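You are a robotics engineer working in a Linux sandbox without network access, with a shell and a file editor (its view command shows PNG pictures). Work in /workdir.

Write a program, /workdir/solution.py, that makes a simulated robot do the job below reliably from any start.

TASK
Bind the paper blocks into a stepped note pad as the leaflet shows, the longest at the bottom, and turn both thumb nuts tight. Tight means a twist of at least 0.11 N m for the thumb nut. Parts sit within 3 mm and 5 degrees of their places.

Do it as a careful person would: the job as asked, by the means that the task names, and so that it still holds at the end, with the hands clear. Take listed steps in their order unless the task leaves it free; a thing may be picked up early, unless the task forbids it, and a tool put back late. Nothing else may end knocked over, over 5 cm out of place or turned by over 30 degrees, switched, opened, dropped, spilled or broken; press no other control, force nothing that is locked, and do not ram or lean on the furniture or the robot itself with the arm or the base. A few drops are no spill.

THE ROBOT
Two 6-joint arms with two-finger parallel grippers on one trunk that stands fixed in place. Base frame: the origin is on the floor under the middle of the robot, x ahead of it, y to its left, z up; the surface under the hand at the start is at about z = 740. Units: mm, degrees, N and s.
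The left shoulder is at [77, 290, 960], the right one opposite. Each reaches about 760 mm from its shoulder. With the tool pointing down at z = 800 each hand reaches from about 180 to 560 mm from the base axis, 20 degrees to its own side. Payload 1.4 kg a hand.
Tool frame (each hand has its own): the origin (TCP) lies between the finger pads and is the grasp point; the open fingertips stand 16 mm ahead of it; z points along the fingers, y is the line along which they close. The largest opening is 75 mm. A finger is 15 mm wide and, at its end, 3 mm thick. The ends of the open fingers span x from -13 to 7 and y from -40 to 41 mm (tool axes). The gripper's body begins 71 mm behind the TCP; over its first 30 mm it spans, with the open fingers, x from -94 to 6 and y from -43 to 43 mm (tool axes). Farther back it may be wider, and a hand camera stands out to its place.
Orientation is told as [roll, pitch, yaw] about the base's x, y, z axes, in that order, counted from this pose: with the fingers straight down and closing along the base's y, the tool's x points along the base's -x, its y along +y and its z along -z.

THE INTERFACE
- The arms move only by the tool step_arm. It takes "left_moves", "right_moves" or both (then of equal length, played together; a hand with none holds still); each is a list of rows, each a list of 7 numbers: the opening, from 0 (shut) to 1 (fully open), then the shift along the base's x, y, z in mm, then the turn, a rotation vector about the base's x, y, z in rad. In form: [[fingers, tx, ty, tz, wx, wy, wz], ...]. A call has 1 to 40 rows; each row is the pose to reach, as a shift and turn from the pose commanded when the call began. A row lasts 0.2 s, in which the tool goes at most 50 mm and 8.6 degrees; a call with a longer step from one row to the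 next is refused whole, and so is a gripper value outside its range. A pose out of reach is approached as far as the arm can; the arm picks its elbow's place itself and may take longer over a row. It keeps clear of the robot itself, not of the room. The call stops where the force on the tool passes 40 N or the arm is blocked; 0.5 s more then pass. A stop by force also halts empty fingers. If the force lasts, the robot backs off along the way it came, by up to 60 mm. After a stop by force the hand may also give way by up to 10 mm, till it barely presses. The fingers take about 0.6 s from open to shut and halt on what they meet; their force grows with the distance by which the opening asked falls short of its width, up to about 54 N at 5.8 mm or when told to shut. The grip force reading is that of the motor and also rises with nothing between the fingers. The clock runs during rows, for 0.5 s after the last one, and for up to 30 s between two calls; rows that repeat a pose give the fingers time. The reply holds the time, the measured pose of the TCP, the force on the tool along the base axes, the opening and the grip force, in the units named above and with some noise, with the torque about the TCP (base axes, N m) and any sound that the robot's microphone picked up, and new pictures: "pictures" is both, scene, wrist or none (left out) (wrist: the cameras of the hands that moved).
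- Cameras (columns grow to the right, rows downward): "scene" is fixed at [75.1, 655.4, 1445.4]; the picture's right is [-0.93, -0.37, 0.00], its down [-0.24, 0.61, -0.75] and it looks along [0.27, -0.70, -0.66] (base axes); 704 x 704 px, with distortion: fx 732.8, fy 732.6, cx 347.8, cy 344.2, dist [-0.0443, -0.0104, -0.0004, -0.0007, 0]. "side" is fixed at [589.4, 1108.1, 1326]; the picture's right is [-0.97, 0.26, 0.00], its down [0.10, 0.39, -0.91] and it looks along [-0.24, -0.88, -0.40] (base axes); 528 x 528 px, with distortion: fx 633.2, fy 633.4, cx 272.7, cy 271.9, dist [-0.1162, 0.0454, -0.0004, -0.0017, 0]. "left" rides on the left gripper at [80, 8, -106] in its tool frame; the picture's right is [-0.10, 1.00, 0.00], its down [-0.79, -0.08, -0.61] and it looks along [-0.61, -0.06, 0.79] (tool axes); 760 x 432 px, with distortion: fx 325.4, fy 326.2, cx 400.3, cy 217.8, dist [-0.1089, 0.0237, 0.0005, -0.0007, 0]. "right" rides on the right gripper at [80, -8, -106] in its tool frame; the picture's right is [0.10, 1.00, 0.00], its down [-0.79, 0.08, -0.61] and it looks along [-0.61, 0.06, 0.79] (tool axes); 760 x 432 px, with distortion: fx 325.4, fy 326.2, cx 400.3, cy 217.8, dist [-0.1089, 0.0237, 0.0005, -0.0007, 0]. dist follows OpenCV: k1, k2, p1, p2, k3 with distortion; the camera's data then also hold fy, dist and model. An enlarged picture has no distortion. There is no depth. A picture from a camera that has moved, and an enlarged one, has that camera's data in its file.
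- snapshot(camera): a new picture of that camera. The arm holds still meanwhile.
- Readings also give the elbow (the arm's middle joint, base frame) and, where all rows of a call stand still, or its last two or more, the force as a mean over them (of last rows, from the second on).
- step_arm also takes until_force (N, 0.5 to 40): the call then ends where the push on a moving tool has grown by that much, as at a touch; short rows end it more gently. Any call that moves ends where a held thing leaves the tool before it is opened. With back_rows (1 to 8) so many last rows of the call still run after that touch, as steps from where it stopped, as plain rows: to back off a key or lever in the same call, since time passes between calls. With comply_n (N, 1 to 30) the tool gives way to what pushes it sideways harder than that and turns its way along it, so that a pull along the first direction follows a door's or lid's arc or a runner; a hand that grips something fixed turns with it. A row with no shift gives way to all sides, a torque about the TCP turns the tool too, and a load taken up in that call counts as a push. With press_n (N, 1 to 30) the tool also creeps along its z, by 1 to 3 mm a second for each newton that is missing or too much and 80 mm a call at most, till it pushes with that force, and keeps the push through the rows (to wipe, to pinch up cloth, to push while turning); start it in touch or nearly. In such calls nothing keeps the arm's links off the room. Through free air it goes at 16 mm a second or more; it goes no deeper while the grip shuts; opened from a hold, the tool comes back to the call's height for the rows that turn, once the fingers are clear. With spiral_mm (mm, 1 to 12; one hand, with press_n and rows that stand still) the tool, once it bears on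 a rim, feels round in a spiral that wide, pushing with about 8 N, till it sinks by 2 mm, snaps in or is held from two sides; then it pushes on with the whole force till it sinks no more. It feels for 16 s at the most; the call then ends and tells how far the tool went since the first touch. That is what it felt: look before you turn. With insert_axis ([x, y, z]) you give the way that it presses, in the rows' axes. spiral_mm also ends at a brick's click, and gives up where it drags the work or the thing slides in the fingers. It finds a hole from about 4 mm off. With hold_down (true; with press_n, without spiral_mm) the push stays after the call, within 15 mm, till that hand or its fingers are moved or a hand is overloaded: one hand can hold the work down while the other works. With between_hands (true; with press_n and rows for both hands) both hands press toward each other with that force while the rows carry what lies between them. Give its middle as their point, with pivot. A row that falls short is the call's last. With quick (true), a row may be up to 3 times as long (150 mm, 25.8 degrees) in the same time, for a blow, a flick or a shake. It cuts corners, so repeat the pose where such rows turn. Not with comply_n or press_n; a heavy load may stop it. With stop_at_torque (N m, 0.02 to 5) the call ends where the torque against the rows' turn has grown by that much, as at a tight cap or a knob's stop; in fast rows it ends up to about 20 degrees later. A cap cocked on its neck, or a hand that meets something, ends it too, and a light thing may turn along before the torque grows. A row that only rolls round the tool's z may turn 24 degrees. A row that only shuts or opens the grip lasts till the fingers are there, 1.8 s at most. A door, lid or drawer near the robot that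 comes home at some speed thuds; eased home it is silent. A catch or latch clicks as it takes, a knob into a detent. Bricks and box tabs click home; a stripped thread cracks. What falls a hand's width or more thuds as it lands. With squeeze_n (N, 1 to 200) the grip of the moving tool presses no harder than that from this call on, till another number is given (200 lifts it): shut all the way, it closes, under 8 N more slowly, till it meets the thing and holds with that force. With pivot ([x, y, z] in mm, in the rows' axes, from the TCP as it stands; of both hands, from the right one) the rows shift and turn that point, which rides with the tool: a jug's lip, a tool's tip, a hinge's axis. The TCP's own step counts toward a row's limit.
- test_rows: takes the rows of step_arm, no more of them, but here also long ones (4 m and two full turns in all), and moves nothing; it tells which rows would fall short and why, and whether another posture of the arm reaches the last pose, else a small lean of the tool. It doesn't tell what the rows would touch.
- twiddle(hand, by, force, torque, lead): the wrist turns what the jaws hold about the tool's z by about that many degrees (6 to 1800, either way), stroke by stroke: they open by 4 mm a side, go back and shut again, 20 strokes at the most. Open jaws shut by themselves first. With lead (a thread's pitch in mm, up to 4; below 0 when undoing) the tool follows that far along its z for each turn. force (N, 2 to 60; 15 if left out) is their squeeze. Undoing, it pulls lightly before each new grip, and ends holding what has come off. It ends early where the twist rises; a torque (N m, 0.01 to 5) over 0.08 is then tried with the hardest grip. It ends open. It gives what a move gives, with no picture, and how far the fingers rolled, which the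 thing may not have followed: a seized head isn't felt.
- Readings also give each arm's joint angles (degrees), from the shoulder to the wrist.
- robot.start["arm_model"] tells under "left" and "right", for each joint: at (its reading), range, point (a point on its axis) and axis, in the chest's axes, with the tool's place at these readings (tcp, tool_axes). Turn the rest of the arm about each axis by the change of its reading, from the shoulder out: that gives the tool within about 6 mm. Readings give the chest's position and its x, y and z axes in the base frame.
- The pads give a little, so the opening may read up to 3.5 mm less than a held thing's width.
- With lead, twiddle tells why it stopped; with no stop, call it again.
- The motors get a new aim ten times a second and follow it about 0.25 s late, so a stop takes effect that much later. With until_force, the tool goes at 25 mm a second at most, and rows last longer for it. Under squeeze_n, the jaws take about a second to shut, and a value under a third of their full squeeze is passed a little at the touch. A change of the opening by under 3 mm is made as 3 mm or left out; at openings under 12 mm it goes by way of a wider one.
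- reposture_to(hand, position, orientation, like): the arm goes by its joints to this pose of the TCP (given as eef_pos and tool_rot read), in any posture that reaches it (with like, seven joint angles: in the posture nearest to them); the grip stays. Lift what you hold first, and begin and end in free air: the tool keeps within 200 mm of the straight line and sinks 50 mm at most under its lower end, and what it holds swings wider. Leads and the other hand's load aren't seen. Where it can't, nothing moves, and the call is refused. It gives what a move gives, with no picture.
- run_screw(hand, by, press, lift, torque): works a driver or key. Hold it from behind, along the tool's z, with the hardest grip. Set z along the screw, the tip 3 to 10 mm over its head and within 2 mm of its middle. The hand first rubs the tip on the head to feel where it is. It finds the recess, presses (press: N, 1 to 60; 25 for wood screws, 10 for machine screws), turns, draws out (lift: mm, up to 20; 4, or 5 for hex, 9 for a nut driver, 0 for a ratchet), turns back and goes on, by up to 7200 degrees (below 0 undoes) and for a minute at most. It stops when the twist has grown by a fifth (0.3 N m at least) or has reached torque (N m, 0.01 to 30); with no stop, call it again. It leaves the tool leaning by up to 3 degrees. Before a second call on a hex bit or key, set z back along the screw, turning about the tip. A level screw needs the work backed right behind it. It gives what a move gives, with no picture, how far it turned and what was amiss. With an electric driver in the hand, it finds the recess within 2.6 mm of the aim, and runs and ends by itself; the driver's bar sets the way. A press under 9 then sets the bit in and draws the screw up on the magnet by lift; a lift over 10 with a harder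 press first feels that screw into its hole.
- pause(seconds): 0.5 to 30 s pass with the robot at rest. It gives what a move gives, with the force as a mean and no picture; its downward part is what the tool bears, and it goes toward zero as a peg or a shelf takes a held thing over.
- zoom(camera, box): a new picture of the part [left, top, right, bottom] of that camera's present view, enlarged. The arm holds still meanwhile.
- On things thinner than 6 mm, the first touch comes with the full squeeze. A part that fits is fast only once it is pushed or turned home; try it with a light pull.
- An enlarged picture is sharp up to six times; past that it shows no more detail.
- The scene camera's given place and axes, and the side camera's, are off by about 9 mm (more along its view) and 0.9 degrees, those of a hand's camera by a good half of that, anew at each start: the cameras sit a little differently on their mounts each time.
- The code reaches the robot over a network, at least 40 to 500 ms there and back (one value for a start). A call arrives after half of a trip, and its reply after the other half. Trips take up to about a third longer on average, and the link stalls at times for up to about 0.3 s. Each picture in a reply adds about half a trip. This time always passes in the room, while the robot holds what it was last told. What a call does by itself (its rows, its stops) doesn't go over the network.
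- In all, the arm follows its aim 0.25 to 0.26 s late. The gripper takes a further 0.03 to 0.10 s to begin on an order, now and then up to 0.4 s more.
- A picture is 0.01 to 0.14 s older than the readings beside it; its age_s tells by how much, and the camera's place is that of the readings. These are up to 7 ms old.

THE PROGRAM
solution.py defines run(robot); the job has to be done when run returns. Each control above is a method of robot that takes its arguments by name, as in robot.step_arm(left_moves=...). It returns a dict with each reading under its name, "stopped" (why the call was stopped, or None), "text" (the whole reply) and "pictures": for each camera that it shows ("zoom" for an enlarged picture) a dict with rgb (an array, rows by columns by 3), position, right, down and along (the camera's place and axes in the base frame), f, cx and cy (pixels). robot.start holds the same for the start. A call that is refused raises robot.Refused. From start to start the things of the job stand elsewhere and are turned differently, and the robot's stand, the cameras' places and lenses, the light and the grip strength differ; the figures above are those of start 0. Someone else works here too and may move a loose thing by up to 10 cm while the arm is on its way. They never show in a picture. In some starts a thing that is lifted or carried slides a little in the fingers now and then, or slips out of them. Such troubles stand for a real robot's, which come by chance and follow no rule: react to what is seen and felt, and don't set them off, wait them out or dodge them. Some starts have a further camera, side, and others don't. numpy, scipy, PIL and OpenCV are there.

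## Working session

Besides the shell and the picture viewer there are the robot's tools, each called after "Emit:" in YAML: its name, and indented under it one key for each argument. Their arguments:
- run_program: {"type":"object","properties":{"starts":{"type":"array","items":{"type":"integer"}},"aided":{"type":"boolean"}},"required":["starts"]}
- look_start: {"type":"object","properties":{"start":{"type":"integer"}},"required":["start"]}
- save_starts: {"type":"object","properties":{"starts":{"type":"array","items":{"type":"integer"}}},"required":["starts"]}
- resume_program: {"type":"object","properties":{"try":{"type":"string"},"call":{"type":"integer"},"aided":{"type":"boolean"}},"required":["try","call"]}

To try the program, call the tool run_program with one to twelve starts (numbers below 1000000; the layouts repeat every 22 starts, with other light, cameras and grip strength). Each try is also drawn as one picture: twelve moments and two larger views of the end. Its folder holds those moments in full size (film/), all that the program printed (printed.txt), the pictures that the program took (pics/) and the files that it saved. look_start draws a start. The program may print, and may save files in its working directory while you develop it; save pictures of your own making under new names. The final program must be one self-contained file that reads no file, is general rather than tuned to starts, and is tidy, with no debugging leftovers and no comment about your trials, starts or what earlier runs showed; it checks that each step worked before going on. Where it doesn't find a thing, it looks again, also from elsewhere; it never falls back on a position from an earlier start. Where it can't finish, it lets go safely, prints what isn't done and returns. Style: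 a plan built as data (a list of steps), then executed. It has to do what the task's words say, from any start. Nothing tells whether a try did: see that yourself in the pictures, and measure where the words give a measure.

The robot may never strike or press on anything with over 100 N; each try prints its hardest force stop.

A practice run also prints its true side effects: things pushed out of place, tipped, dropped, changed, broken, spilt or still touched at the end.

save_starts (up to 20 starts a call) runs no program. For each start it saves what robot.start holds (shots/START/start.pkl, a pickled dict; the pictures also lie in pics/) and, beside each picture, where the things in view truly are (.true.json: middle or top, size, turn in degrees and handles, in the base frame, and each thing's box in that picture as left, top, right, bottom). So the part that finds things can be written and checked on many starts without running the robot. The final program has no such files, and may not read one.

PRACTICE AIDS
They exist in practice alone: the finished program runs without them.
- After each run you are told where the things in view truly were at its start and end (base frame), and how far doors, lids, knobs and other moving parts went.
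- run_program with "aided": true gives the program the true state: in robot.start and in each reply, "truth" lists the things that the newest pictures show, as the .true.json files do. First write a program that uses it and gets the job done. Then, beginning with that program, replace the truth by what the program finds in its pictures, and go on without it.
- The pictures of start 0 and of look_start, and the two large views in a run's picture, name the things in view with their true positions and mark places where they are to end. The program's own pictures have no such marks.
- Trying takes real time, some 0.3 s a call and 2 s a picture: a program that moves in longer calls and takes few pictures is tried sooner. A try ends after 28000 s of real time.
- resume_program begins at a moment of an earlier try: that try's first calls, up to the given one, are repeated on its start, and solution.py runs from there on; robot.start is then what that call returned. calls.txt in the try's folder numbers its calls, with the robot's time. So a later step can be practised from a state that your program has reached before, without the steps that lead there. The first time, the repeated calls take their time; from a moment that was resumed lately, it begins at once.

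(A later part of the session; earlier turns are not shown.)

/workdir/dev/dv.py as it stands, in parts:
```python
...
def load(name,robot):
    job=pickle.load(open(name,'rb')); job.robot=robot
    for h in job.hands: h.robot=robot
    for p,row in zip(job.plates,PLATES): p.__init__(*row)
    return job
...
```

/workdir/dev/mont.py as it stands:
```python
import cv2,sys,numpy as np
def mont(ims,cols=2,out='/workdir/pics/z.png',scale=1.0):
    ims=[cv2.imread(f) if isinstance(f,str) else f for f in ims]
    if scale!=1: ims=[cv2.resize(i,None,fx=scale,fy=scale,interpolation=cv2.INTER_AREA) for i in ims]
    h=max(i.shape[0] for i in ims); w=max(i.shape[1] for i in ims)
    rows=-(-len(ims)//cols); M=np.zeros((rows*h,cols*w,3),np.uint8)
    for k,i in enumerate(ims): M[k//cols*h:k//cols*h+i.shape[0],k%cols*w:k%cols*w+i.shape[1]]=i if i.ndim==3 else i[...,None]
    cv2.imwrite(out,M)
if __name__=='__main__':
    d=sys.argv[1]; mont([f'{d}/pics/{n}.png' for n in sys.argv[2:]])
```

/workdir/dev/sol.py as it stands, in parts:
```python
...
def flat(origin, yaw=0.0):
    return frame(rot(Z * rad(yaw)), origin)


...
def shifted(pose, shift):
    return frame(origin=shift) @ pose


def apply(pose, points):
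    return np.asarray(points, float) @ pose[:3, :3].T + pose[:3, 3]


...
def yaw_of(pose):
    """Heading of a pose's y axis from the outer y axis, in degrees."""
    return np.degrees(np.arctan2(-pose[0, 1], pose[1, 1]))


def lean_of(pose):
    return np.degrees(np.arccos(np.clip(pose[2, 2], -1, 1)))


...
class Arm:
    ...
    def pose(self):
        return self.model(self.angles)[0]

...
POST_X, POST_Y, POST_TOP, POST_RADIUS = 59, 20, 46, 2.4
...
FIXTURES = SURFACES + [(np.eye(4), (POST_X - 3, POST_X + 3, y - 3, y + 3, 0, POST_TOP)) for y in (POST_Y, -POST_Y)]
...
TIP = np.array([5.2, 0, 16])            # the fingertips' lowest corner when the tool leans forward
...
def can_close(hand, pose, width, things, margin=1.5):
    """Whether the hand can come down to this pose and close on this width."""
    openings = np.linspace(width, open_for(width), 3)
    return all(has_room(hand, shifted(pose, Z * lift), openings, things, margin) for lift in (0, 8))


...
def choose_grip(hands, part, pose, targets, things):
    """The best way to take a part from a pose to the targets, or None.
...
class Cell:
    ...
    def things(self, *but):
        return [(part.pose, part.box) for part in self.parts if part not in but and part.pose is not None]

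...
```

Emit:
run_program:
  starts: [214,215,216,217,218,219,220,221,222,223,234,235]

```text
start 214: the program ran to its end; ended at 2155 s after 1064 calls; force stops 0; side effects: none; picture: runs/061_start214/film.png
truly, at the start (base frame, mm): purple paper block middle [522.0, 113.0, 755.0], turned -89.0 degrees; blue paper block middle [526.0, -175.0, 755.0], turned -91.0 degrees; teal paper block middle [530.0, -95.0, 755.0], turned -89.0 degrees; green paper block middle [522.0, 189.0, 755.0], turned -92.0 degrees; yellow paper block middle [538.0, -259.0, 755.0], turned -89.0 degrees; orange paper block middle [385.0, 115.0, 755.0], turned -91.0 degrees; red paper block middle [390.0, -192.0, 755.0], turned -89.0 degrees; pink paper block middle [551.0, 286.0, 755.0], turned -91.0 degrees; front cover middle [397.0, 196.0, 755.0], turned -89.0 degrees; binding bar middle [512.0, -276.0, 759.0], turned 111.0 degrees; thumb nut middle [357.0, -26.0, 747.0], turned -134.0 degrees; thumb nut middle [330.0, 52.0, 747.0], turned 44.0 degrees; blue tape roll middle [390.0, 475.0, 747.0], turned -90.0 degrees; back board middle [493.0, 10.0, 763.0], turned -90.0 degrees; yellow tape roll middle [395.0, 565.0, 747.0], turned -90.0 degrees; green tape roll middle [455.0, 400.0, 747.0], turned -90.0 degrees
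truly, at the end (base frame, mm): purple paper block middle [496.0, 11.0, 749.0], turned -89.0 degrees; blue paper block middle [500.0, 9.0, 752.0], turned -88.0 degrees; teal paper block middle [504.0, 10.0, 755.0], turned -89.0 degrees; green paper block middle [507.0, 10.0, 758.0], turned -89.0 degrees; yellow paper block middle [512.0, 11.0, 761.0], turned -89.0 degrees; orange paper block middle [516.0, 11.0, 764.0], turned -89.0 degrees; red paper block middle [520.0, 10.0, 767.0], turned -90.0 degrees; pink paper block middle [524.0, 11.0, 770.0], turned -90.0 degrees; front cover middle [528.0, 11.0, 773.0], turned -90.0 degrees; binding bar middle [552.0, 11.0, 776.0], turned 90.0 degrees; thumb nut middle [551.0, 31.0, 786.0], turned 167.0 degrees; thumb nut middle [552.0, -9.0, 786.0], turned 168.0 degrees
could not put the front cover on the posts: the front cover slipped out of the left hand
could not screw the left thumb nut down: the thumb nut slipped out of the left hand
could not screw the right thumb nut down: the thumb nut slipped out of the right hand
could not screw the right thumb nut down: the thumb nut slipped out of the right hand
done

start 215: the program ran to its end; ended at 1586 s after 876 calls; force stops 0; side effects: none; picture: runs/061_start215/film.png
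truly, at the start (base frame, mm): purple paper block middle [522.0, 13.0, 755.0], turned -89.0 degrees; blue paper block middle [522.0, -283.0, 755.0], turned -87.0 degrees; teal paper block middle [530.0, -195.0, 755.0], turned -89.0 degrees; green paper block middle [534.0, 96.0, 755.0], turned -91.0 degrees; yellow paper block middle [538.0, -359.0, 755.0], turned -89.0 degrees; orange paper block middle [385.0, 15.0, 755.0], turned -91.0 degrees; red paper block middle [389.0, -276.0, 755.0], turned -89.0 degrees; pink paper block middle [550.0, 178.0, 755.0], turned -91.0 degrees; front cover middle [397.0, 96.0, 755.0], turned -89.0 degrees; binding bar middle [369.0, -105.0, 742.0], turned 129.0 degrees; thumb nut middle [350.0, -116.0, 747.0], turned 41.0 degrees; thumb nut middle [311.0, -14.0, 747.0], turned 44.0 degrees; blue tape roll middle [390.0, 375.0, 747.0], turned -90.0 degrees; yellow tape roll middle [395.0, 465.0, 747.0], turned -90.0 degrees; wooden core middle [479.0, 448.0, 761.0], turned -90.0 degrees; wooden core middle [479.0, 372.0, 761.0], turned -90.0 degrees
truly, at the end (base frame, mm): purple paper block middle [496.0, -90.0, 749.0], turned -89.0 degrees; blue paper block middle [500.0, -90.0, 752.0], turned -89.0 degrees; teal paper block middle [504.0, -90.0, 755.0], turned -88.0 degrees; green paper block middle [508.0, -90.0, 758.0], turned -89.0 degrees; yellow paper block middle [512.0, -90.0, 761.0], turned -89.0 degrees; orange paper block middle [516.0, -89.0, 764.0], turned -90.0 degrees; red paper block middle [520.0, -89.0, 767.0], turned -90.0 degrees; pink paper block middle [524.0, -89.0, 770.0], turned -90.0 degrees; front cover middle [528.0, -89.0, 773.0], turned -90.0 degrees; binding bar middle [552.0, -89.0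, 776.0], turned 91.0 degrees; thumb nut middle [552.0, -69.0, 786.0], turned 119.0 degrees; thumb nut middle [552.0, -109.0, 786.0], turned -65.0 degrees
could not put the orange paper block on the posts: the orange paper block slipped out of the right hand
could not screw the left thumb nut down: the thumb nut slipped out of the right hand
could not screw the right thumb nut down: the thumb nut slipped out of the right hand
done

start 216: the program ran to its end; ended at 2362 s after 1169 calls; force stops 0; side effects: none; picture: runs/061_start216/film.png
truly, at the start (base frame, mm): purple paper block middle [470.0, 114.0, 755.0], turned -90.0 degrees; blue paper block middle [476.0, -175.0, 755.0], turned -91.0 degrees; teal paper block middle [480.0, -95.0, 755.0], turned -89.0 degrees; green paper block middle [484.0, 196.0, 755.0], turned -91.0 degrees; yellow paper block middle [488.0, -259.0, 755.0], turned -89.0 degrees; orange paper block middle [335.0, 115.0, 755.0], turned -91.0 degrees; red paper block middle [339.0, -156.0, 755.0], turned -87.0 degrees; pink paper block middle [500.0, 278.0, 755.0], turned -91.0 degrees; front cover middle [346.0, 203.0, 755.0], turned -89.0 degrees; binding bar middle [291.0, 183.0, 745.0], turned 103.0 degrees; thumb nut middle [280.0, 9.0, 747.0], turned 52.0 degrees; thumb nut middle [267.0, -53.0, 747.0], turned 164.0 degrees; back board middle [443.0, 10.0, 763.0], turned -90.0 degrees; leaflet middle [641.0, 10.0, 873.0], turned -90.0 degrees; green tape roll middle [405.0, 400.0, 747.0], turned -90.0 degrees; blue tape roll middle [340.0, 475.0, 747.0], turned -90.0 degrees
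truly, at the end (base frame, mm): purple paper block middle [446.0, 11.0, 749.0], turned -91.0 degrees; blue paper block middle [449.0, 10.0, 752.0], turned -90.0 degrees; teal paper block middle [453.0, 10.0, 755.0], turned -90.0 degrees; green paper block middle [458.0, 10.0, 758.0], turned -90.0 degrees; yellow paper block middle [461.0, 10.0, 761.0], turned -91.0 degrees; orange paper block middle [466.0, 10.0, 764.0], turned -91.0 degrees; red paper block middle [470.0, 10.0, 767.0], turned -90.0 degrees; pink paper block middle [474.0, 10.0, 770.0], turned -90.0 degrees; front cover middle [477.0, 10.0, 773.0], turned -90.0 degrees; binding bar middle [501.0, 10.0, 776.0], turned 90.0 degrees; thumb nut middle [502.0, 29.0, 786.0], turned 155.0 degrees; thumb nut middle [425.0, -109.0, 752.0], turned 31.0 degrees
could not put the teal paper block on the posts: the teal paper block slipped out of the right hand
could not screw the left thumb nut down: the thumb nut slipped out of the left hand
could not screw the left thumb nut down: the thumb nut slipped out of the left hand
could not screw the left thumb nut down: the thumb nut slipped out of the right hand
could not screw the right thumb nut down: the thumb nut slipped out of the right hand
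could not screw the right thumb nut down: the thumb nut cannot be picked up
could not screw the right thumb nut down: the thumb nut cannot be picked up
could not screw the right thumb nut down: the thumb nut cannot be picked up
not done: screw the right thumb nut down; tighten the right thumb nut; tighten the left thumb nut

start 217: the program ran to its end; ended at 1049 s after 491 calls; force stops 0; side effects: none; picture: runs/061_start217/film.png
truly, at the start (base frame, mm): purple paper block middle [572.0, 163.0, 755.0], turned -89.0 degrees; blue paper block middle [576.0, -125.0, 755.0], turned -91.0 degrees; teal paper block middle [580.0, -45.0, 755.0], turned -89.0 degrees; green paper block middle [584.0, 246.0, 755.0], turned -91.0 degrees; yellow paper block middle [589.0, -209.0, 755.0], turned -91.0 degrees; orange paper block middle [435.0, 165.0, 755.0], turned -91.0 degrees; red paper block middle [439.0, -126.0, 755.0], turned -90.0 degrees; pink paper block middle [600.0, 328.0, 755.0], turned -91.0 degrees; front cover middle [447.0, 246.0, 755.0], turned -89.0 degrees; binding bar middle [506.0, -163.0, 746.0], turned -55.0 degrees; thumb nut middle [385.0, 15.0, 747.0], turned -73.0 degrees; thumb nut middle [392.0, 92.0, 747.0], turned -14.0 degrees; back board middle [543.0, 60.0, 763.0], turned -90.0 degrees; green tape roll middle [505.0, 450.0, 747.0], turned -90.0 degrees
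truly, at the end (base frame, mm): purple paper block middle [545.0, 60.0, 749.0], turned -90.0 degrees; blue paper block middle [549.0, 59.0, 752.0], turned -90.0 degrees; teal paper block middle [553.0, 59.0, 755.0], turned -90.0 degrees; green paper block middle [557.0, 61.0, 758.0], turned -90.0 degrees; yellow paper block middle [561.0, 60.0, 761.0], turned -90.0 degrees; orange paper block middle [566.0, 60.0, 764.0], turned -90.0 degrees; red paper block middle [569.0, 60.0, 767.0], turned -91.0 degrees; pink paper block middle [574.0, 60.0, 770.0], turned -90.0 degrees; front cover middle [577.0, 60.0, 773.0], turned -90.0 degrees; binding bar middle [506.0, -163.0, 746.0], turned -55.0 degrees; thumb nut middle [385.0, 15.0, 747.0], turned -73.0 degrees; thumb nut middle [392.0, 92.0, 747.0], turned -14.0 degrees
could not put the binding bar on the posts: the binding bar cannot be picked up
could not put the binding bar on the posts: the binding bar cannot be picked up
could not put the binding bar on the posts: the binding bar cannot be picked up
could not put the binding bar on the posts: the binding bar cannot be picked up
not done: put the binding bar on the posts; screw the left thumb nut down; screw the right thumb nut down; tighten the right thumb nut; tighten the left thumb nut

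start 218: the program ran to its end; ended at 1813 s after 861 calls; force stops 0; side effects: none; picture: runs/061_start218/film.png
truly, at the start (base frame, mm): purple paper block middle [522.0, 113.0, 755.0], turned -89.0 degrees; blue paper block middle [522.0, -176.0, 755.0], turned -91.0 degrees; teal paper block middle [530.0, -95.0, 755.0], turned -89.0 degrees; green paper block middle [522.0, 192.0, 755.0], turned -95.0 degrees; yellow paper block middle [538.0, -259.0, 755.0], turned -89.0 degrees; orange paper block middle [385.0, 115.0, 755.0], turned -91.0 degrees; red paper block middle [389.0, -176.0, 755.0], turned -89.0 degrees; pink paper block middle [550.0, 278.0, 755.0], turned -91.0 degrees; front cover middle [397.0, 196.0, 755.0], turned -89.0 degrees; binding bar middle [330.0, -224.0, 742.0], turned 90.0 degrees; thumb nut middle [349.0, 22.0, 747.0], turned 53.0 degrees; thumb nut middle [328.0, -36.0, 747.0], turned 61.0 degrees; back board middle [493.0, 10.0, 763.0], turned -90.0 degrees; leaflet middle [691.0, 10.0, 873.0], turned -90.0 degrees; green tape roll middle [455.0, 400.0, 747.0], turned -90.0 degrees; blue tape roll middle [390.0, 475.0, 747.0], turned -90.0 degrees
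truly, at the end (base frame, mm): purple paper block middle [495.0, 10.0, 749.0], turned -89.0 degrees; blue paper block middle [500.0, 10.0, 752.0], turned -89.0 degrees; teal paper block middle [504.0, 10.0, 755.0], turned -89.0 degrees; green paper block middle [507.0, 11.0, 758.0], turned -89.0 degrees; yellow paper block middle [512.0, 12.0, 761.0], turned -91.0 degrees; orange paper block middle [516.0, 12.0, 764.0], turned -91.0 degrees; red paper block middle [520.0, 11.0, 767.0], turned -90.0 degrees; pink paper block middle [524.0, 12.0, 770.0], turned -90.0 degrees; front cover middle [528.0, 12.0, 773.0], turned -90.0 degrees; binding bar middle [552.0, 12.0, 776.0], turned 89.0 degrees; thumb nut middle [551.0, 31.0, 786.0], turned -55.0 degrees; thumb nut middle [552.0, -9.0, 786.0], turned -52.0 degrees
could not put the red paper block on the posts: the red paper block slipped out of the right hand
could not screw the left thumb nut down: the thumb nut slipped out of the left hand
could not screw the right thumb nut down: the thumb nut slipped out of the right hand
done

start 219: the program ran to its end; ended at 1676 s after 818 calls; force stops 0; side effects: none; picture: runs/061_start219/film.png
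truly, at the start (base frame, mm): purple paper block middle [522.0, 113.0, 755.0], turned -89.0 degrees; blue paper block middle [526.0, -175.0, 755.0], turned -91.0 degrees; teal paper block middle [530.0, -95.0, 755.0], turned -89.0 degrees; green paper block middle [534.0, 196.0, 755.0], turned -91.0 degrees; yellow paper block middle [538.0, -259.0, 755.0], turned -89.0 degrees; orange paper block middle [385.0, 115.0, 755.0], turned -91.0 degrees; red paper block middle [389.0, -176.0, 755.0], turned -89.0 degrees; pink paper block middle [549.0, 276.0, 755.0], turned -90.0 degrees; front cover middle [397.0, 196.0, 755.0], turned -89.0 degrees; binding bar middle [349.0, -53.0, 751.0], turned -59.0 degrees; thumb nut middle [389.0, 34.0, 747.0], turned 54.0 degrees; thumb nut middle [345.0, 39.0, 747.0], turned -155.0 degrees; back board middle [493.0, 10.0, 763.0], turned -90.0 degrees; green tape roll middle [455.0, 400.0, 747.0], turned -90.0 degrees; blue tape roll middle [390.0, 475.0, 747.0], turned -90.0 degrees; red tape roll middle [552.0, 400.0, 747.0], turned -90.0 degrees
truly, at the end (base frame, mm): purple paper block middle [496.0, 10.0, 749.0], turned -90.0 degrees; blue paper block middle [500.0, 11.0, 752.0], turned -90.0 degrees; teal paper block middle [504.0, 11.0, 755.0], turned -90.0 degrees; green paper block middle [508.0, 11.0, 758.0], turned -90.0 degrees; yellow paper block middle [512.0, 12.0, 761.0], turned -90.0 degrees; orange paper block middle [516.0, 12.0, 764.0], turned -90.0 degrees; red paper block middle [520.0, 12.0, 767.0], turned -90.0 degrees; pink paper block middle [524.0, 12.0, 770.0], turned -90.0 degrees; front cover middle [528.0, 11.0, 773.0], turned -90.0 degrees; binding bar middle [552.0, 12.0, 776.0],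 turned 90.0 degrees; thumb nut middle [552.0, 31.0, 786.0], turned -53.0 degrees; thumb nut middle [552.0, -9.0, 786.0], turned 100.0 degrees
could not put the green paper block on the posts: the green paper block slipped out of the left hand
could not screw the left thumb nut down: the thumb nut slipped out of the left hand
could not screw the right thumb nut down: the thumb nut slipped out of the left hand
done

start 220: the program ran to its end; ended at 1279 s after 698 calls; force stops 0; side effects: none; picture: runs/061_start220/film.png
truly, at the start (base frame, mm): purple paper block middle [472.0, 113.0, 755.0], turned -89.0 degrees; blue paper block middle [476.0, -175.0, 755.0], turned -91.0 degrees; teal paper block middle [480.0, -95.0, 755.0], turned -89.0 degrees; green paper block middle [471.0, 194.0, 755.0], turned -90.0 degrees; yellow paper block middle [491.0, -255.0, 755.0], turned -88.0 degrees; orange paper block middle [335.0, 115.0, 755.0], turned -91.0 degrees; red paper block middle [339.0, -176.0, 755.0], turned -89.0 degrees; pink paper block middle [500.0, 278.0, 755.0], turned -91.0 degrees; front cover middle [347.0, 196.0, 755.0], turned -89.0 degrees; binding bar middle [281.0, 36.0, 742.0], turned -114.0 degrees; thumb nut middle [345.0, 34.0, 747.0], turned -123.0 degrees; thumb nut middle [289.0, -27.0, 747.0], turned -112.0 degrees; back board middle [443.0, 10.0, 763.0], turned -90.0 degrees; green tape roll middle [405.0, 400.0, 747.0], turned -90.0 degrees; leaflet middle [641.0, 10.0, 873.0], turned -90.0 degrees; red tape roll middle [502.0, 400.0, 747.0], turned -90.0 degrees
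truly, at the end (base frame, mm): purple paper block middle [446.0, 10.0, 749.0], turned -91.0 degrees; blue paper block middle [450.0, 11.0, 752.0], turned -91.0 degrees; teal paper block middle [454.0, 11.0, 755.0], turned -91.0 degrees; green paper block middle [458.0, 10.0, 758.0], turned -91.0 degrees; yellow paper block middle [462.0, 10.0, 761.0], turned -91.0 degrees; orange paper block middle [466.0, 11.0, 764.0], turned -91.0 degrees; red paper block middle [470.0, 10.0, 767.0], turned -91.0 degrees; pink paper block middle [474.0, 10.0, 770.0], turned -91.0 degrees; front cover middle [477.0, 10.0, 773.0], turned -91.0 degrees; binding bar middle [501.0, 10.0, 776.0], turned 89.0 degrees; thumb nut middle [502.0, 29.0, 786.0], turned 151.0 degrees; thumb nut middle [331.0, -91.0, 751.0], turned -111.0 degrees
could not put the purple paper block on the posts: the purple paper block slipped out of the left hand
could not screw the left thumb nut down: the thumb nut slipped out of the left hand
could not screw the right thumb nut down: the thumb nut slipped out of the right hand
could not screw the right thumb nut down: there is no way to take the thumb nut
could not screw the right thumb nut down: there is no way to take the thumb nut
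could not screw the right thumb nut down: there is no way to take the thumb nut
not done: screw the right thumb nut down; tighten the right thumb nut; tighten the left thumb nut

start 221: the program ran to its end; ended at 1857 s after 970 calls; force stops 0; side effects: none; picture: runs/061_start221/film.png
truly, at the start (base frame, mm): purple paper block middle [522.0, 113.0, 755.0], turned -89.0 degrees; blue paper block middle [526.0, -175.0, 755.0], turned -91.0 degrees; teal paper block middle [530.0, -95.0, 755.0], turned -89.0 degrees; green paper block middle [534.0, 196.0, 755.0], turned -91.0 degrees; yellow paper block middle [538.0, -259.0, 755.0], turned -89.0 degrees; orange paper block middle [385.0, 115.0, 755.0], turned -91.0 degrees; red paper block middle [389.0, -176.0, 755.0], turned -89.0 degrees; pink paper block middle [551.0, 287.0, 755.0], turned -91.0 degrees; front cover middle [397.0, 196.0, 755.0], turned -89.0 degrees; binding bar middle [361.0, -16.0, 742.0], turned -143.0 degrees; thumb nut middle [315.0, 48.0, 747.0], turned -88.0 degrees; thumb nut middle [301.0, -56.0, 747.0], turned -61.0 degrees; yellow tape roll middle [395.0, 565.0, 747.0], turned -90.0 degrees; blue tape roll middle [390.0, 475.0, 747.0], turned -90.0 degrees; wooden core middle [479.0, 548.0, 761.0], turned -90.0 degrees; wooden core middle [479.0, 472.0, 761.0], turned -90.0 degrees
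truly, at the end (base frame, mm): purple paper block middle [496.0, 10.0, 749.0], turned -90.0 degrees; blue paper block middle [500.0, 10.0, 752.0], turned -89.0 degrees; teal paper block middle [504.0, 10.0, 755.0], turned -89.0 degrees; green paper block middle [508.0, 10.0, 758.0], turned -90.0 degrees; yellow paper block middle [512.0, 10.0, 761.0], turned -89.0 degrees; orange paper block middle [516.0, 10.0, 764.0], turned -89.0 degrees; red paper block middle [520.0, 10.0, 767.0], turned -89.0 degrees; pink paper block middle [524.0, 10.0, 770.0], turned -89.0 degrees; front cover middle [528.0, 11.0, 773.0], turned -90.0 degrees; binding bar middle [552.0, 11.0, 776.0], turned 90.0 degrees; thumb nut middle [552.0, 31.0, 786.0], turned 69.0 degrees; thumb nut middle [552.0, -9.0, 786.0], turned 8.0 degrees
could not put the pink paper block on the posts: the pink paper block slipped out of the left hand
could not screw the left thumb nut down: the thumb nut slipped out of the left hand
could not screw the right thumb nut down: the thumb nut slipped out of the right hand
done

start 222: the program ran to its end; ended at 1674 s after 841 calls; force stops 0; side effects: none; picture: runs/061_start222/film.png
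truly, at the start (base frame, mm): purple paper block middle [522.0, 63.0, 755.0], turned -89.0 degrees; blue paper block middle [526.0, -225.0, 755.0], turned -91.0 degrees; teal paper block middle [530.0, -145.0, 755.0], turned -89.0 degrees; green paper block middle [534.0, 146.0, 755.0], turned -91.0 degrees; yellow paper block middle [538.0, -309.0, 755.0], turned -89.0 degrees; orange paper block middle [385.0, 65.0, 755.0], turned -91.0 degrees; red paper block middle [389.0, -226.0, 755.0], turned -89.0 degrees; pink paper block middle [552.0, 235.0, 755.0], turned -92.0 degrees; front cover middle [397.0, 146.0, 755.0], turned -89.0 degrees; binding bar middle [340.0, -136.0, 750.0], turned -25.0 degrees; thumb nut middle [381.0, -38.0, 747.0], turned -160.0 degrees; thumb nut middle [337.0, -37.0, 747.0], turned 76.0 degrees; back board middle [493.0, -40.0, 763.0], turned -90.0 degrees; green tape roll middle [455.0, 350.0, 747.0], turned -90.0 degrees; leaflet middle [691.0, -40.0, 873.0], turned -90.0 degrees; blue tape roll middle [390.0, 425.0, 747.0], turned -90.0 degrees
truly, at the end (base frame, mm): purple paper block middle [495.0, -39.0, 749.0], turned -89.0 degrees; blue paper block middle [500.0, -39.0, 752.0], turned -89.0 degrees; teal paper block middle [504.0, -39.0, 755.0], turned -90.0 degrees; green paper block middle [507.0, -39.0, 758.0], turned -90.0 degrees; yellow paper block middle [512.0, -40.0, 761.0], turned -90.0 degrees; orange paper block middle [515.0, -40.0, 764.0], turned -89.0 degrees; red paper block middle [519.0, -39.0, 767.0], turned -89.0 degrees; pink paper block middle [523.0, -39.0, 770.0], turned -89.0 degrees; front cover middle [527.0, -40.0, 773.0], turned -90.0 degrees; binding bar middle [551.0, -40.0, 776.0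], turned -90.0 degrees; thumb nut middle [552.0, -59.0, 786.0], turned 155.0 degrees; thumb nut middle [551.0, -19.0, 786.0], turned 41.0 degrees; wooden core middle [479.0, 422.0, 761.0], turned -90.0 degrees
could not put the yellow paper block on the posts: the yellow paper block slipped out of the right hand
could not screw the left thumb nut down: the thumb nut slipped out of the right hand
could not screw the right thumb nut down: the thumb nut slipped out of the right hand
done

start 223: the program ran to its end; ended at 1766 s after 832 calls; force stops 0; side effects: none; picture: runs/061_start223/film.png
truly, at the start (base frame, mm): purple paper block middle [555.0, -253.0, 755.0], turned -134.0 degrees; blue paper block middle [354.0, -460.0, 755.0], turned -136.0 degrees; teal paper block middle [414.0, -406.0, 755.0], turned -134.0 degrees; green paper block middle [623.0, -203.0, 755.0], turned -136.0 degrees; yellow paper block middle [314.0, -537.0, 755.0], turned -134.0 degrees; orange paper block middle [460.0, -156.0, 755.0], turned -136.0 degrees; red paper block middle [257.0, -364.0, 755.0], turned -134.0 degrees; pink paper block middle [689.0, -156.0, 755.0], turned -135.0 degrees; front cover middle [525.0, -107.0, 755.0], turned -134.0 degrees; binding bar middle [357.0, -278.0, 742.0], turned 134.0 degrees; thumb nut middle [389.0, -191.0, 747.0], turned 49.0 degrees; thumb nut middle [294.0, -224.0, 747.0], turned -163.0 degrees; back board middle [462.0, -306.0, 763.0], turned -135.0 degrees; leaflet middle [602.0, -446.0, 873.0], turned -135.0 degrees
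truly, at the end (base frame, mm): purple paper block middle [464.0, -308.0, 749.0], turned -135.0 degrees; blue paper block middle [467.0, -310.0, 752.0], turned -135.0 degrees; teal paper block middle [470.0, -314.0, 755.0], turned -134.0 degrees; green paper block middle [472.0, -317.0, 758.0], turned -134.0 degrees; yellow paper block middle [475.0, -320.0, 761.0], turned -134.0 degrees; orange paper block middle [478.0, -322.0, 764.0], turned -135.0 degrees; red paper block middle [481.0, -325.0, 767.0], turned -135.0 degrees; pink paper block middle [484.0, -327.0, 770.0], turned -135.0 degrees; front cover middle [487.0, -330.0, 773.0], turned -135.0 degrees; binding bar middle [504.0, -347.0, 776.0], turned 45.0 degrees; thumb nut middle [518.0, -333.0, 786.0], turned 23.0 degrees; thumb nut middle [490.0, -361.0, 786.0], turned 54.0 degrees
could not put the blue paper block on the posts: the blue paper block slipped out of the right hand
could not screw the left thumb nut down: the thumb nut slipped out of the right hand
could not screw the right thumb nut down: the thumb nut slipped out of the right hand
done

start 234: the program ran to its end; ended at 1473 s after 821 calls; force stops 0; side effects: none; picture: runs/061_start234/film.png
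truly, at the start (base frame, mm): purple paper block middle [517.0, 9.0, 755.0], turned -89.0 degrees; blue paper block middle [526.0, -275.0, 755.0], turned -91.0 degrees; teal paper block middle [530.0, -195.0, 755.0], turned -89.0 degrees; green paper block middle [534.0, 96.0, 755.0], turned -91.0 degrees; yellow paper block middle [538.0, -359.0, 755.0], turned -89.0 degrees; orange paper block middle [370.0, 18.0, 755.0], turned -92.0 degrees; red paper block middle [389.0, -276.0, 755.0], turned -89.0 degrees; pink paper block middle [550.0, 178.0, 755.0], turned -91.0 degrees; front cover middle [397.0, 96.0, 755.0], turned -89.0 degrees; binding bar middle [441.0, -354.0, 752.0], turned -60.0 degrees; thumb nut middle [352.0, -75.0, 747.0], turned -22.0 degrees; thumb nut middle [390.0, -95.0, 747.0], turned 37.0 degrees; blue tape roll middle [390.0, 375.0, 747.0], turned -90.0 degrees; yellow tape roll middle [395.0, 465.0, 747.0], turned -90.0 degrees; wooden core middle [479.0, 372.0, 761.0], turned -90.0 degrees; wooden core middle [479.0, 448.0, 761.0], turned -90.0 degrees
truly, at the end (base frame, mm): purple paper block middle [496.0, -90.0, 749.0], turned -89.0 degrees; blue paper block middle [500.0, -90.0, 752.0], turned -89.0 degrees; teal paper block middle [504.0, -91.0, 755.0], turned -89.0 degrees; green paper block middle [507.0, -90.0, 758.0], turned -89.0 degrees; yellow paper block middle [511.0, -90.0, 761.0], turned -89.0 degrees; orange paper block middle [515.0, -90.0, 764.0], turned -89.0 degrees; red paper block middle [519.0, -90.0, 767.0], turned -89.0 degrees; pink paper block middle [523.0, -90.0, 770.0], turned -89.0 degrees; front cover middle [527.0, -89.0, 773.0], turned -90.0 degrees; binding bar middle [551.0, -89.0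, 776.0], turned 90.0 degrees; thumb nut middle [551.0, -69.0, 786.0], turned -4.0 degrees; thumb nut middle [552.0, -109.0, 786.0], turned 21.0 degrees; wooden core middle [479.0, 372.0, 761.0], turned -90.0 degrees
could not put the front cover on the posts: the front cover slipped out of the right hand
could not screw the left thumb nut down: the thumb nut slipped out of the right hand
could not screw the right thumb nut down: the thumb nut slipped out of the right hand
done

start 235: the program ran to its end; ended at 1773 s after 933 calls; force stops 0; side effects: none; picture: runs/061_start235/film.png
truly, at the start (base frame, mm): purple paper block middle [472.0, 63.0, 755.0], turned -89.0 degrees; blue paper block middle [476.0, -225.0, 755.0], turned -91.0 degrees; teal paper block middle [480.0, -145.0, 755.0], turned -89.0 degrees; green paper block middle [473.0, 148.0, 755.0], turned -94.0 degrees; yellow paper block middle [488.0, -309.0, 755.0], turned -89.0 degrees; orange paper block middle [335.0, 65.0, 755.0], turned -91.0 degrees; red paper block middle [339.0, -226.0, 755.0], turned -89.0 degrees; pink paper block middle [500.0, 232.0, 755.0], turned -94.0 degrees; front cover middle [346.0, 164.0, 755.0], turned -89.0 degrees; binding bar middle [261.0, -34.0, 742.0], turned -109.0 degrees; thumb nut middle [317.0, -27.0, 747.0], turned -73.0 degrees; thumb nut middle [281.0, -101.0, 747.0], turned 20.0 degrees; back board middle [443.0, -40.0, 763.0], turned -90.0 degrees; green tape roll middle [405.0, 350.0, 747.0], turned -90.0 degrees; red tape roll middle [502.0, 350.0, 747.0], turned -90.0 degrees; blue tape roll middle [340.0, 425.0, 747.0], turned -90.0 degrees
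truly, at the end (base frame, mm): purple paper block middle [446.0, -40.0, 749.0], turned -90.0 degrees; blue paper block middle [450.0, -40.0, 752.0], turned -90.0 degrees; teal paper block middle [454.0, -40.0, 755.0], turned -90.0 degrees; green paper block middle [457.0, -40.0, 758.0], turned -90.0 degrees; yellow paper block middle [462.0, -39.0, 761.0], turned -91.0 degrees; orange paper block middle [465.0, -40.0, 764.0], turned -90.0 degrees; red paper block middle [470.0, -40.0, 767.0], turned -90.0 degrees; pink paper block middle [474.0, -39.0, 770.0], turned -90.0 degrees; front cover middle [478.0, -39.0, 773.0], turned -91.0 degrees; binding bar middle [502.0, -39.0, 776.0], turned 90.0 degrees; thumb nut middle [502.0, -59.0, 786.0], turned -109.0 degrees; thumb nut middle [501.0, -19.0, 786.0], turned -178.0 degrees
could not put the orange paper block on the posts: the orange paper block slipped out of the right hand
could not put the orange paper block on the posts: the orange paper block slipped out of the left hand
could not screw the left thumb nut down: the thumb nut slipped out of the left hand
could not screw the left thumb nut down: the thumb nut cannot be picked up
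could not screw the right thumb nut down: the thumb nut slipped out of the right hand
done
```

```bash
cd /workdir; grep -E "identify.*bindin" runs/061_start217/log.txt | head -3; sed -n '/== 11/,$p' runs/061_start217/log.txt | grep -v -E "creep" | cut -c1-170 | head -50; for d in runs/05[3-6]_start* runs/04*_start*; do s=${d##*start}; s=${s%%_*}; if [ $((s%22)) = 19 ] && [ -f $d/log.txt ]; then echo $d; sed -n '/== 11/,/== 12/p' $d/log.txt | grep -v -E "creep|sides" | cut -c1-150 | head -12; fi; done
```

```text
identify #7 bindin False share 0.58 col 0.62 marks 0.00 [-72.8 102.9  13.9] -1.42 0.27 0
identify #15 bindin True share 0.72 col 0.90 marks 0.25 [ -36.6 -222.8    4. ] 35.26 0.12 0
identify #79 bindin True share 0.75 col 0.91 marks 0.42 [ -36.5 -222.6    4. ] 35.23 0.02 0
== 11 put the binding bar on the posts  call 352 t 815  
   sides   [42 42 67 55 59]
   sides   [42 42 67 55 59]
identify #79 bindin True share 0.75 col 0.91 marks 0.42 [ -36.5 -222.6    4. ] 35.23 0.02 0
   sides   [40 43 68 56 56]
   sides   [40 43 68 56 56]
identify #80 bindin True share 0.73 col 0.95 marks 0.40 [ -36.5 -222.4    4. ] 35.25 0.02 0
   sides   [37 42 68 53 62]
   sides   [37 42 68 53 62]
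identify #81 bindin True share 0.75 col 0.95 marks 0.37 [ -36.8 -222.7    4.1] 35.35 0.09 0
   sides   [43 40 69 52 60]
   sides   [43 40 69 52 60]
identify #82 bindin True share 0.75 col 0.89 marks 0.40 [ -36.5 -222.5    4. ] 35.21 0.04 0
   sides   [41 40 68 53 59]
   sides   [41 40 68 53 59]
identify #83 bindin True share 0.74 col 0.88 marks 0.40 [ -36.5 -222.4    4. ] 35.20 0.02 0
   sides   [36 41 69 53 60]
   sides   [36 41 69 53 60]
identify #84 bindin True share 0.74 col 0.92 marks 0.36 [ -36.6 -222.6    4.1] 35.20 0.06 0
   sides   [42 43 69 53 60]
   sides   [42 43 69 53 60]
identify #85 bindin True share 0.77 col 0.89 marks 0.42 [ -36.6 -222.8    4.1] 35.31 0.07 0
   sides   [34 43 68 57 59]
   sides   [34 43 68 57 59]
identify #86 bindin True share 0.73 col 0.96 marks 0.34 [ -36.5 -222.6    4.1] 35.28 0.01 0
!!   could not put the binding bar on the posts: the binding bar cannot be picked up
   sides   [42 41 68 56 58]
   sides   [42 41 68 56 58]
identify #87 bindin True share 0.76 col 0.93 marks 0.41 [ -36.6 -222.6    4. ] 35.34 0.02 0
   sides   [39 38 68 54 60]
   sides   [39 38 68 54 60]
identify #88 bindin True share 0.76 col 0.92 marks 0.38 [ -36.6 -222.6    4.1] 35.19 0.06 0
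   sides   [39 40 68 57 58]
   sides   [39 40 68 57 58]
identify #89 bindin True share 0.74 col 0.85 marks 0.39 [ -36.5 -222.6    4. ] 35.25 0.03 0
   sides   [35 40 68 56 56]
   sides   [35 40 68 56 56]
identify #90 bindin True share 0.74 col 0.91 marks 0.35 [ -36.4 -222.6    4. ] 35.24 0.02 0
   sides   [37 37 68 55 58]
   sides   [37 37 68 55 58]
identify #91 bindin True share 0.76 col 0.94 marks 0.37 [ -36.6 -222.7    4. ] 35.29 0.09 0
   sides   [43 39 68 53 58]
   sides   [43 39 68 53 58]
identify #92 bindin True share 0.75 col 0.91 marks 0.39 [ -36.5 -222.6    4. ] 35.26 0.03 0
   sides   [44 41 68 51 61]
   sides   [44 41 68 51 61]
identify #93 bindin True share 0.76 col 0.90 marks 0.41 [ -36.6 -222.7    4. ] 35.22 0.06 0
   sides   [43 39 68 55 60]
   sides   [43 39 68 55 60]
identify #94 bindin True share 0.74 col 0.91 marks 0.39 [ -36.7 -222.7    4. ] 35.31 0.08 0
runs/043_start129
== 11 put the binding bar on the posts  call 348 t 665  
identify #77 bindin True share 0.74 col 0.91 marks 0.25 [ -36.6 -222.6    3.9] 35.35 0.20
  down #78 bindin 0.78 [-1.4  0.6 -0.9] 0.31
grip  bindin right 55.00 45.00 [-2.5  0.   2. ]
inspect #79 bindin 0.74 0.83 slip [-0.4 -0.1  0.3 -0.   0.3 -0. ] at [58.3 -0.8 55.1 -0.3  0.5  0.1]
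inspect #80 bindin 0.73 0.83 slip [-0.4 -0.1  0.1 -0.1  0.1 -0.4] at [58.3 -1.  56.7  0.8 -1.1 -0.6]
inspect #81 bindin 0.64 0.80 slip [ 0.1  0.  -0.  -0.   0.1 -0.1] at [59.2  0.  41.7 -0.2  0.3 -0.5]
seated #82 bindin 0.70 0.85 [ 0.5 -0.3 -0.3 -0.1 -0.6  0.4]
== 12 screw the left thumb nut down  call 382 t 735  
```

```bash
cd /workdir/dev; python3 - <<'E'
from dv import *
sol.LOG=lambda *a:None
job=load('/workdir/runs/061_start217/job11.pkl',None)
part=job.plates[-1]; seat=flat(np.array([POST_X,0,job.level])-part.holes)
T=[seat, shifted(seat, Z * (POST_TOP + 12 - job.level))]
for k in range(4):
    hand,grip,width,turn=choose_grip(job.hands,part,part.pose,T,FIXTURES+job.things(part))
    part.tried+=((hand,180-lean_of(grip)),)
    g=part.pose@grip
    print(hand.name,180-lean_of(grip),yaw_of(g),apply(grip,TIP),[can_close(h,g,width,FIXTURES+job.things(part),m) for h in job.hands for m in (1.5,.7)],[apply(g,h.mount[:3,3]) for h in job.hands])
E
```

```text
right 48.0 35.25859628152297 [-2.5  0.   0.7] [True, True, False, False] [array([-162.87, -302.67,   32.11]), array([-153.77, -316.4 ,   33.82])]
right 48.0 35.25859628152297 [-2.5  0.   0.7] [True, True, False, False] [array([-162.87, -302.67,   32.11]), array([-153.77, -316.4 ,   33.82])]
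right 48.0 35.25859628152297 [-2.5  0.   0.7] [True, True, False, False] [array([-162.87, -302.67,   32.11]), array([-153.77, -316.4 ,   33.82])]
right 48.0 35.25859628152297 [-2.5  0.   0.7] [True, True, False, False] [array([-162.87, -302.67,   32.11]), array([-153.77, -316.4 ,   33.82])]
```

```bash
cd /workdir; echo "## 220"; sed -n '/== 13/,$p' runs/061_start220/log.txt | grep -v -E "creep|sides|stroke" | grep -v -B0 "False share" | cut -c1-130 | head -30;  echo "## 216"; sed -n '/== 12/,$p' runs/061_start216/log.txt | grep -v -E "creep|sides|stroke|way up|^nut" | cut -c1-130 | head -90
```

```text
## 220
== 13 screw the right thumb nut down  call 612 t 1697  
   way up   0/-0:0.59 90/60:0.37 180/-0:0.34 90/45:0.33
identify #113 thumb  True share 0.73 col 0.91 marks 0.45 [-154.5  -37.5    0.8] 0.01 0.02 0
  down #114 thumb  0.76 [-0.4 -0.6 -0.9] 0.84
grip  thumb  right 14.80 21.00 [-1.4 -1.4  5.5]
DROP   3 9
!!   could not screw the right thumb nut down: the thumb nut slipped out of the right hand
nut #115 thumb  0.33 0.30 -0.08 [-0.2  0.  -2.4]
   way up   90/-90:0.21 90/-75:0.20 0/-0:0.20 90/105:0.20
--
   way up   0/-0:0.52 90/45:0.39 90/30:0.34 180/-0:0.33
--
   way up   0/-0:0.24 90/30:0.22 90/-15:0.21 90/-0:0.20
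--
   way up   0/-0:0.49 90/-135:0.29 90/135:0.27 90/-150:0.27
--
   way up   0/-0:0.53 90/-30:0.30 180/-0:0.29 90/-15:0.28
--
   way up   0/-0:0.53 180/-0:0.32 90/-60:0.30 90/-45:0.30
--
   way up   0/-0:0.52 180/-0:0.32 90/-45:0.31 90/-60:0.30
--
   way up   90/-0:0.49 90/15:0.33 0/-0:0.30 90/180:0.28
identify #123 thumb  True share 0.69 col 0.94 marks 0.45 [-90.6 -26.7   0.9] 0.72 0.03 90
right  thumb  right 90 [-130.     0.     0.8] -0.00
nogrip  thumb  1 0s
nogrip  thumb  1 0s
aside  thumb  right [-100. -100.    4.] -0.00
   way up   90/-0:0.53 90/15:0.37 90/-15:0.36 0/-0:0.33
identify #124 thumb  True share 0.70 col 0.93 marks 0.48 [-90.9 -26.5   0.8] 0.57 0.04 90
## 216
== 12 screw the left thumb nut down  call 442 t 945  
identify #101 thumb  True share 0.71 col 0.90 marks 0.50 [-163.4   -1.     1. ] -0.01 0.02 0
  down #102 thumb  0.75 [ 1.   0.6 -0.4] 0.88
grip  thumb  left 15.00 21.00 [-1.4  1.4  5.5]
DROP   5 9
!!   could not screw the left thumb nut down: the thumb nut slipped out of the left hand
identify #104 thumb  False share 0.27 col 0.36 marks 0.15 [ 54.7 -17.1  39. ] 1.71 0.02 90
identify #105 thumb  False share 0.40 col 0.52 marks 0.25 [-34.7 -17.   23.1] -178.25 0.03 90
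identify #106 thumb  False share 0.41 col 0.41 marks 0.28 [-32.9 -15.4  22.9] 178.42 0.04 90
identify #107 thumb  False share 0.45 col 0.40 marks 0.25 [-33.   29.3  23.1] -178.18 0.02 90
identify #108 thumb  False share 0.40 col 0.62 marks 0.29 [-36.6  20.6  20.1] 101.82 0.02 90
identify #109 thumb  False share 0.29 col 0.70 marks 0.13 [-37.  -22.5  20. ] -104.77 0.05 90
identify #110 thumb  False share 0.73 col 0.98 marks 0.50 [-176.4  -62.     0.8] -0.02 0.02 0
identify #111 thumb  True share 0.65 col 0.61 marks 0.50 [-75.2  10.3   8.1] 4.69 0.06 180
right  thumb  left 180 [-140.     0.     0.8] -0.00
identify #112 thumb  True share 0.64 col 0.74 marks 0.52 [-75.1  10.3   7.9] -1.54 0.20 180
  down #113 thumb  0.67 [ 0.6  0.6 -0.4] 0.44
grip  thumb  left 15.00 45.00 [-2.   0.   1.5]
inspect #114 thumb  0.77 0.66 slip [ 1.2  0.   0.9 -0.1 -2.8  1. ] at [-145.2   -1.4   27.1    0.9   66.3    0.8]
identify #115 thumb  False share 0.48 col 0.63 marks 0.29 [-36.3 -20.6  20.1] -3.96 0.02 90
identify #116 thumb  False share 0.51 col 0.95 marks 0.40 [-135.6   -3.5    0.9] -1.25 0.04 90
identify #117 thumb  False share 0.73 col 0.92 marks 0.52 [-176.3  -62.3    0.9] -0.03 0.02 0
identify #118 thumb  False share 0.44 col 0.55 marks 0.29 [-36.1  21.1  20. ] 7.75 0.01 90
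identify #119 thumb  True share 0.58 col 0.92 marks 0.43 [-135.7   -3.4    0.8] -1.12 0.06 90
right  thumb  right 90 [-130.   -40.     0.8] -0.00
nogrip  thumb  1 0s
nogrip  thumb  1 0s
aside  thumb  right [-120.    40.     0.8] 30.00
identify #120 thumb  True share 0.69 col 0.88 marks 0.44 [-135.9   -3.5    0.8] -0.02 0.09 90
  down #121 thumb  0.73 [-0.9 -1.3 -1.1] 0.76
grip  thumb  right 14.80 12.00 [-2.   0.   1.5]
inspect #122 thumb  0.70 0.75 slip [ 0.6 -0.4  0.3 -0.6  0.8  0.4] at [-118.4   38.5   21.1   -1.1    0.5   30.2]
right  thumb  left 90 [-140.     0.     0.8] -0.00
identify #123 thumb  True share 0.56 col 0.61 marks 0.46 [-119.1   39.2    0.9] 29.05 0.08 90
  down #124 thumb  0.77 [ 0.6  2.4 -0.3] 0.42
grip  thumb  left 14.80 45.00 [-2.   0.   1.5]
stopped   stopped in row 6 (left hand): the held thing left the tool; the commanded pose is now the measured one 0.00 [-127.6   27
!!   could not screw the left thumb nut down: the thumb nut slipped out of the left hand
identify #126 thumb  False share 0.65 col 0.99 marks 0.54 [-176.3  -62.5    0.8] 0.02 0.00 0
identify #127 thumb  True share 0.60 col 0.95 marks 0.35 [-159.1   15.9    0.9] 175.39 0.04 90
right  thumb  left 90 [-120.     0.     0.8] 60.00
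nogrip  thumb  1 0s
nogrip  thumb  1 0s
aside  thumb  left [-120.     0.     0.8] -30.00
identify #128 thumb  True share 0.70 col 0.64 marks 0.45 [-159.2   15.8    0.9] 175.82 0.06 90
  down #129 thumb  0.68 [-0.3  0.7 -0.8] 0.71
grip  thumb  left 14.60 12.00 [-0.  -2.   1.5]
inspect #130 thumb  0.65 0.72 slip [-0.1  0.7  0.2  4.2 -0.5  0.5] at [-120.2   -0.3   21.     3.6   -1.3  -29.7]
right  thumb  right 90 [-160.     0.     0.8] -0.00
nogrip  thumb  1 0s
nogrip  thumb  1 0s
aside  thumb  right [ -40. -120.    4.] -60.00
identify #131 thumb  True share 0.76 col 0.73 marks 0.35 [-120.3    0.4    0.8] -31.05 0.03 90
  down #132 thumb  0.78 [-0.7 -0.6  0.5] 0.76
grip  thumb  right 15.20 18.00 [2.  0.  1.5]
inspect #133 thumb  0.66 0.77 slip [ 1.   0.5  2.  -0.5  0.5  0.7] at [ -39.8 -119.2   26.3   -0.3    0.4  -59. ]
right  thumb  right 90 [-130.     0.     0.8] -0.00
identify #134 thumb  True share 0.66 col 0.28 marks 0.29 [ -39.  -119.3    4.1] -61.44 0.08 90
  down #135 thumb  0.76 [ 2.6 -0.6  0.5] 0.12
identify #136 thumb  True share 0.69 col 0.89 marks 0.40 [ -38.6 -117.6    4. ] -59.93 0.03 90
right  thumb  right 90 [-130.     0.     0.8] -0.00
identify #137 thumb  True share 0.63 col 0.29 marks 0.24 [ -38.9 -119.1    4.1] -61.12 0.09 90
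  down #138 thumb  0.78 [ 1.9 -1.2  0.4] 0.05
identify #139 thumb  True share 0.73 col 0.92 marks 0.41 [ -38.6 -117.7    4. ] -59.77 0.03 90
right  thumb  right 90 [-130.     0.     0.8] -0.00
identify #140 thumb  True share 0.67 col 0.37 marks 0.25 [ -39.1 -119.     4.1] -61.02 0.07 90
  down #141 thumb  0.77 [ 1.5 -1.  -0.5] 0.17
grip  thumb  right 14.80 45.00 [-2.   0.   1.5]
stopped   stopped in row 4 (right hand): the held thing left the tool; the commanded pose is now the measured one 0.00 [-56.4 -93.
!!   could not screw the left thumb nut down: the thumb nut slipped out of the right hand
identify #143 thumb  True share 0.68 col 0.95 marks 0.36 [ -46.4 -113.3    4. ] -49.62 0.01 90
right  thumb  right 90 [-130.     0.     0.8] -0.00
identify #144 thumb  True share 0.61 col 0.52 marks 0.29 [ -45.9 -114.     4. ] -47.82 0.06 90
  down #145 thumb  0.71 [-0.4 -1.7 -0.6] 0.23
grip  thumb  right 14.80 45.00 [-2.   0.   1.5]
inspect #146 thumb  0.80 0.61 slip [-2.5 -0.4  0.5  0.3 -1.   0.3] at [-136.3    0.1   30.3    0.8   68.2    0.2]
identify #147 thumb  True share 0.70 col 0.95 marks 0.60 [-126.3    1.3    0.8] 0.00 0.02 0
identify #148 thumb  True share 0.66 col 0.89 marks 0.44 [-175.2   26.5    0.9] -0.00 0.03 0
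identify #149 thumb  True share 0.70 col 0.81 marks 0.48 [-176.4   26.4    0.8] -0.02 0.04 0
  down #150 thumb  0.73 [-0.5 -0.1 -0.9] 0.84
grip  thumb  left 14.80 21.00 [-1.   1.7  5.5]
inspect #151 thumb  0.64 0.75 slip [-0.6  0.2 -0.3  0.2  0.  -0. ] at [ 58.7  21.1  59.3   0.4   0.3 -21.2]
inspect #152 thumb  0.64 0.73 slip [-0.1 -0.1  0.  -0.1 -0.2  0. ] at [ 58.7  19.8  51.3  -0.4  -0.6 -21.3]
inspect #153 thumb  0.63 0.77 slip [ 0.1 -0.  -0.   0.1 -0.9 -0. ] at [ 58.6  20.   44.2   0.   -0.1 -21.3]
== 13 screw the right thumb nut down  call 807 t 2220  
identify #161 thumb  True share 0.75 col 0.58 marks 0.44 [-176.8  -63.1    0.9] -0.01 0.02 0
  down #162 thumb  0.78 [ 0.1  0.6 -0.5] 0.71
grip  thumb  right 15.00 21.00 [-1.  -1.7  5.5]
DROP   5 9
!!   could not screw the right thumb nut down: the thumb nut slipped out of the right hand
```

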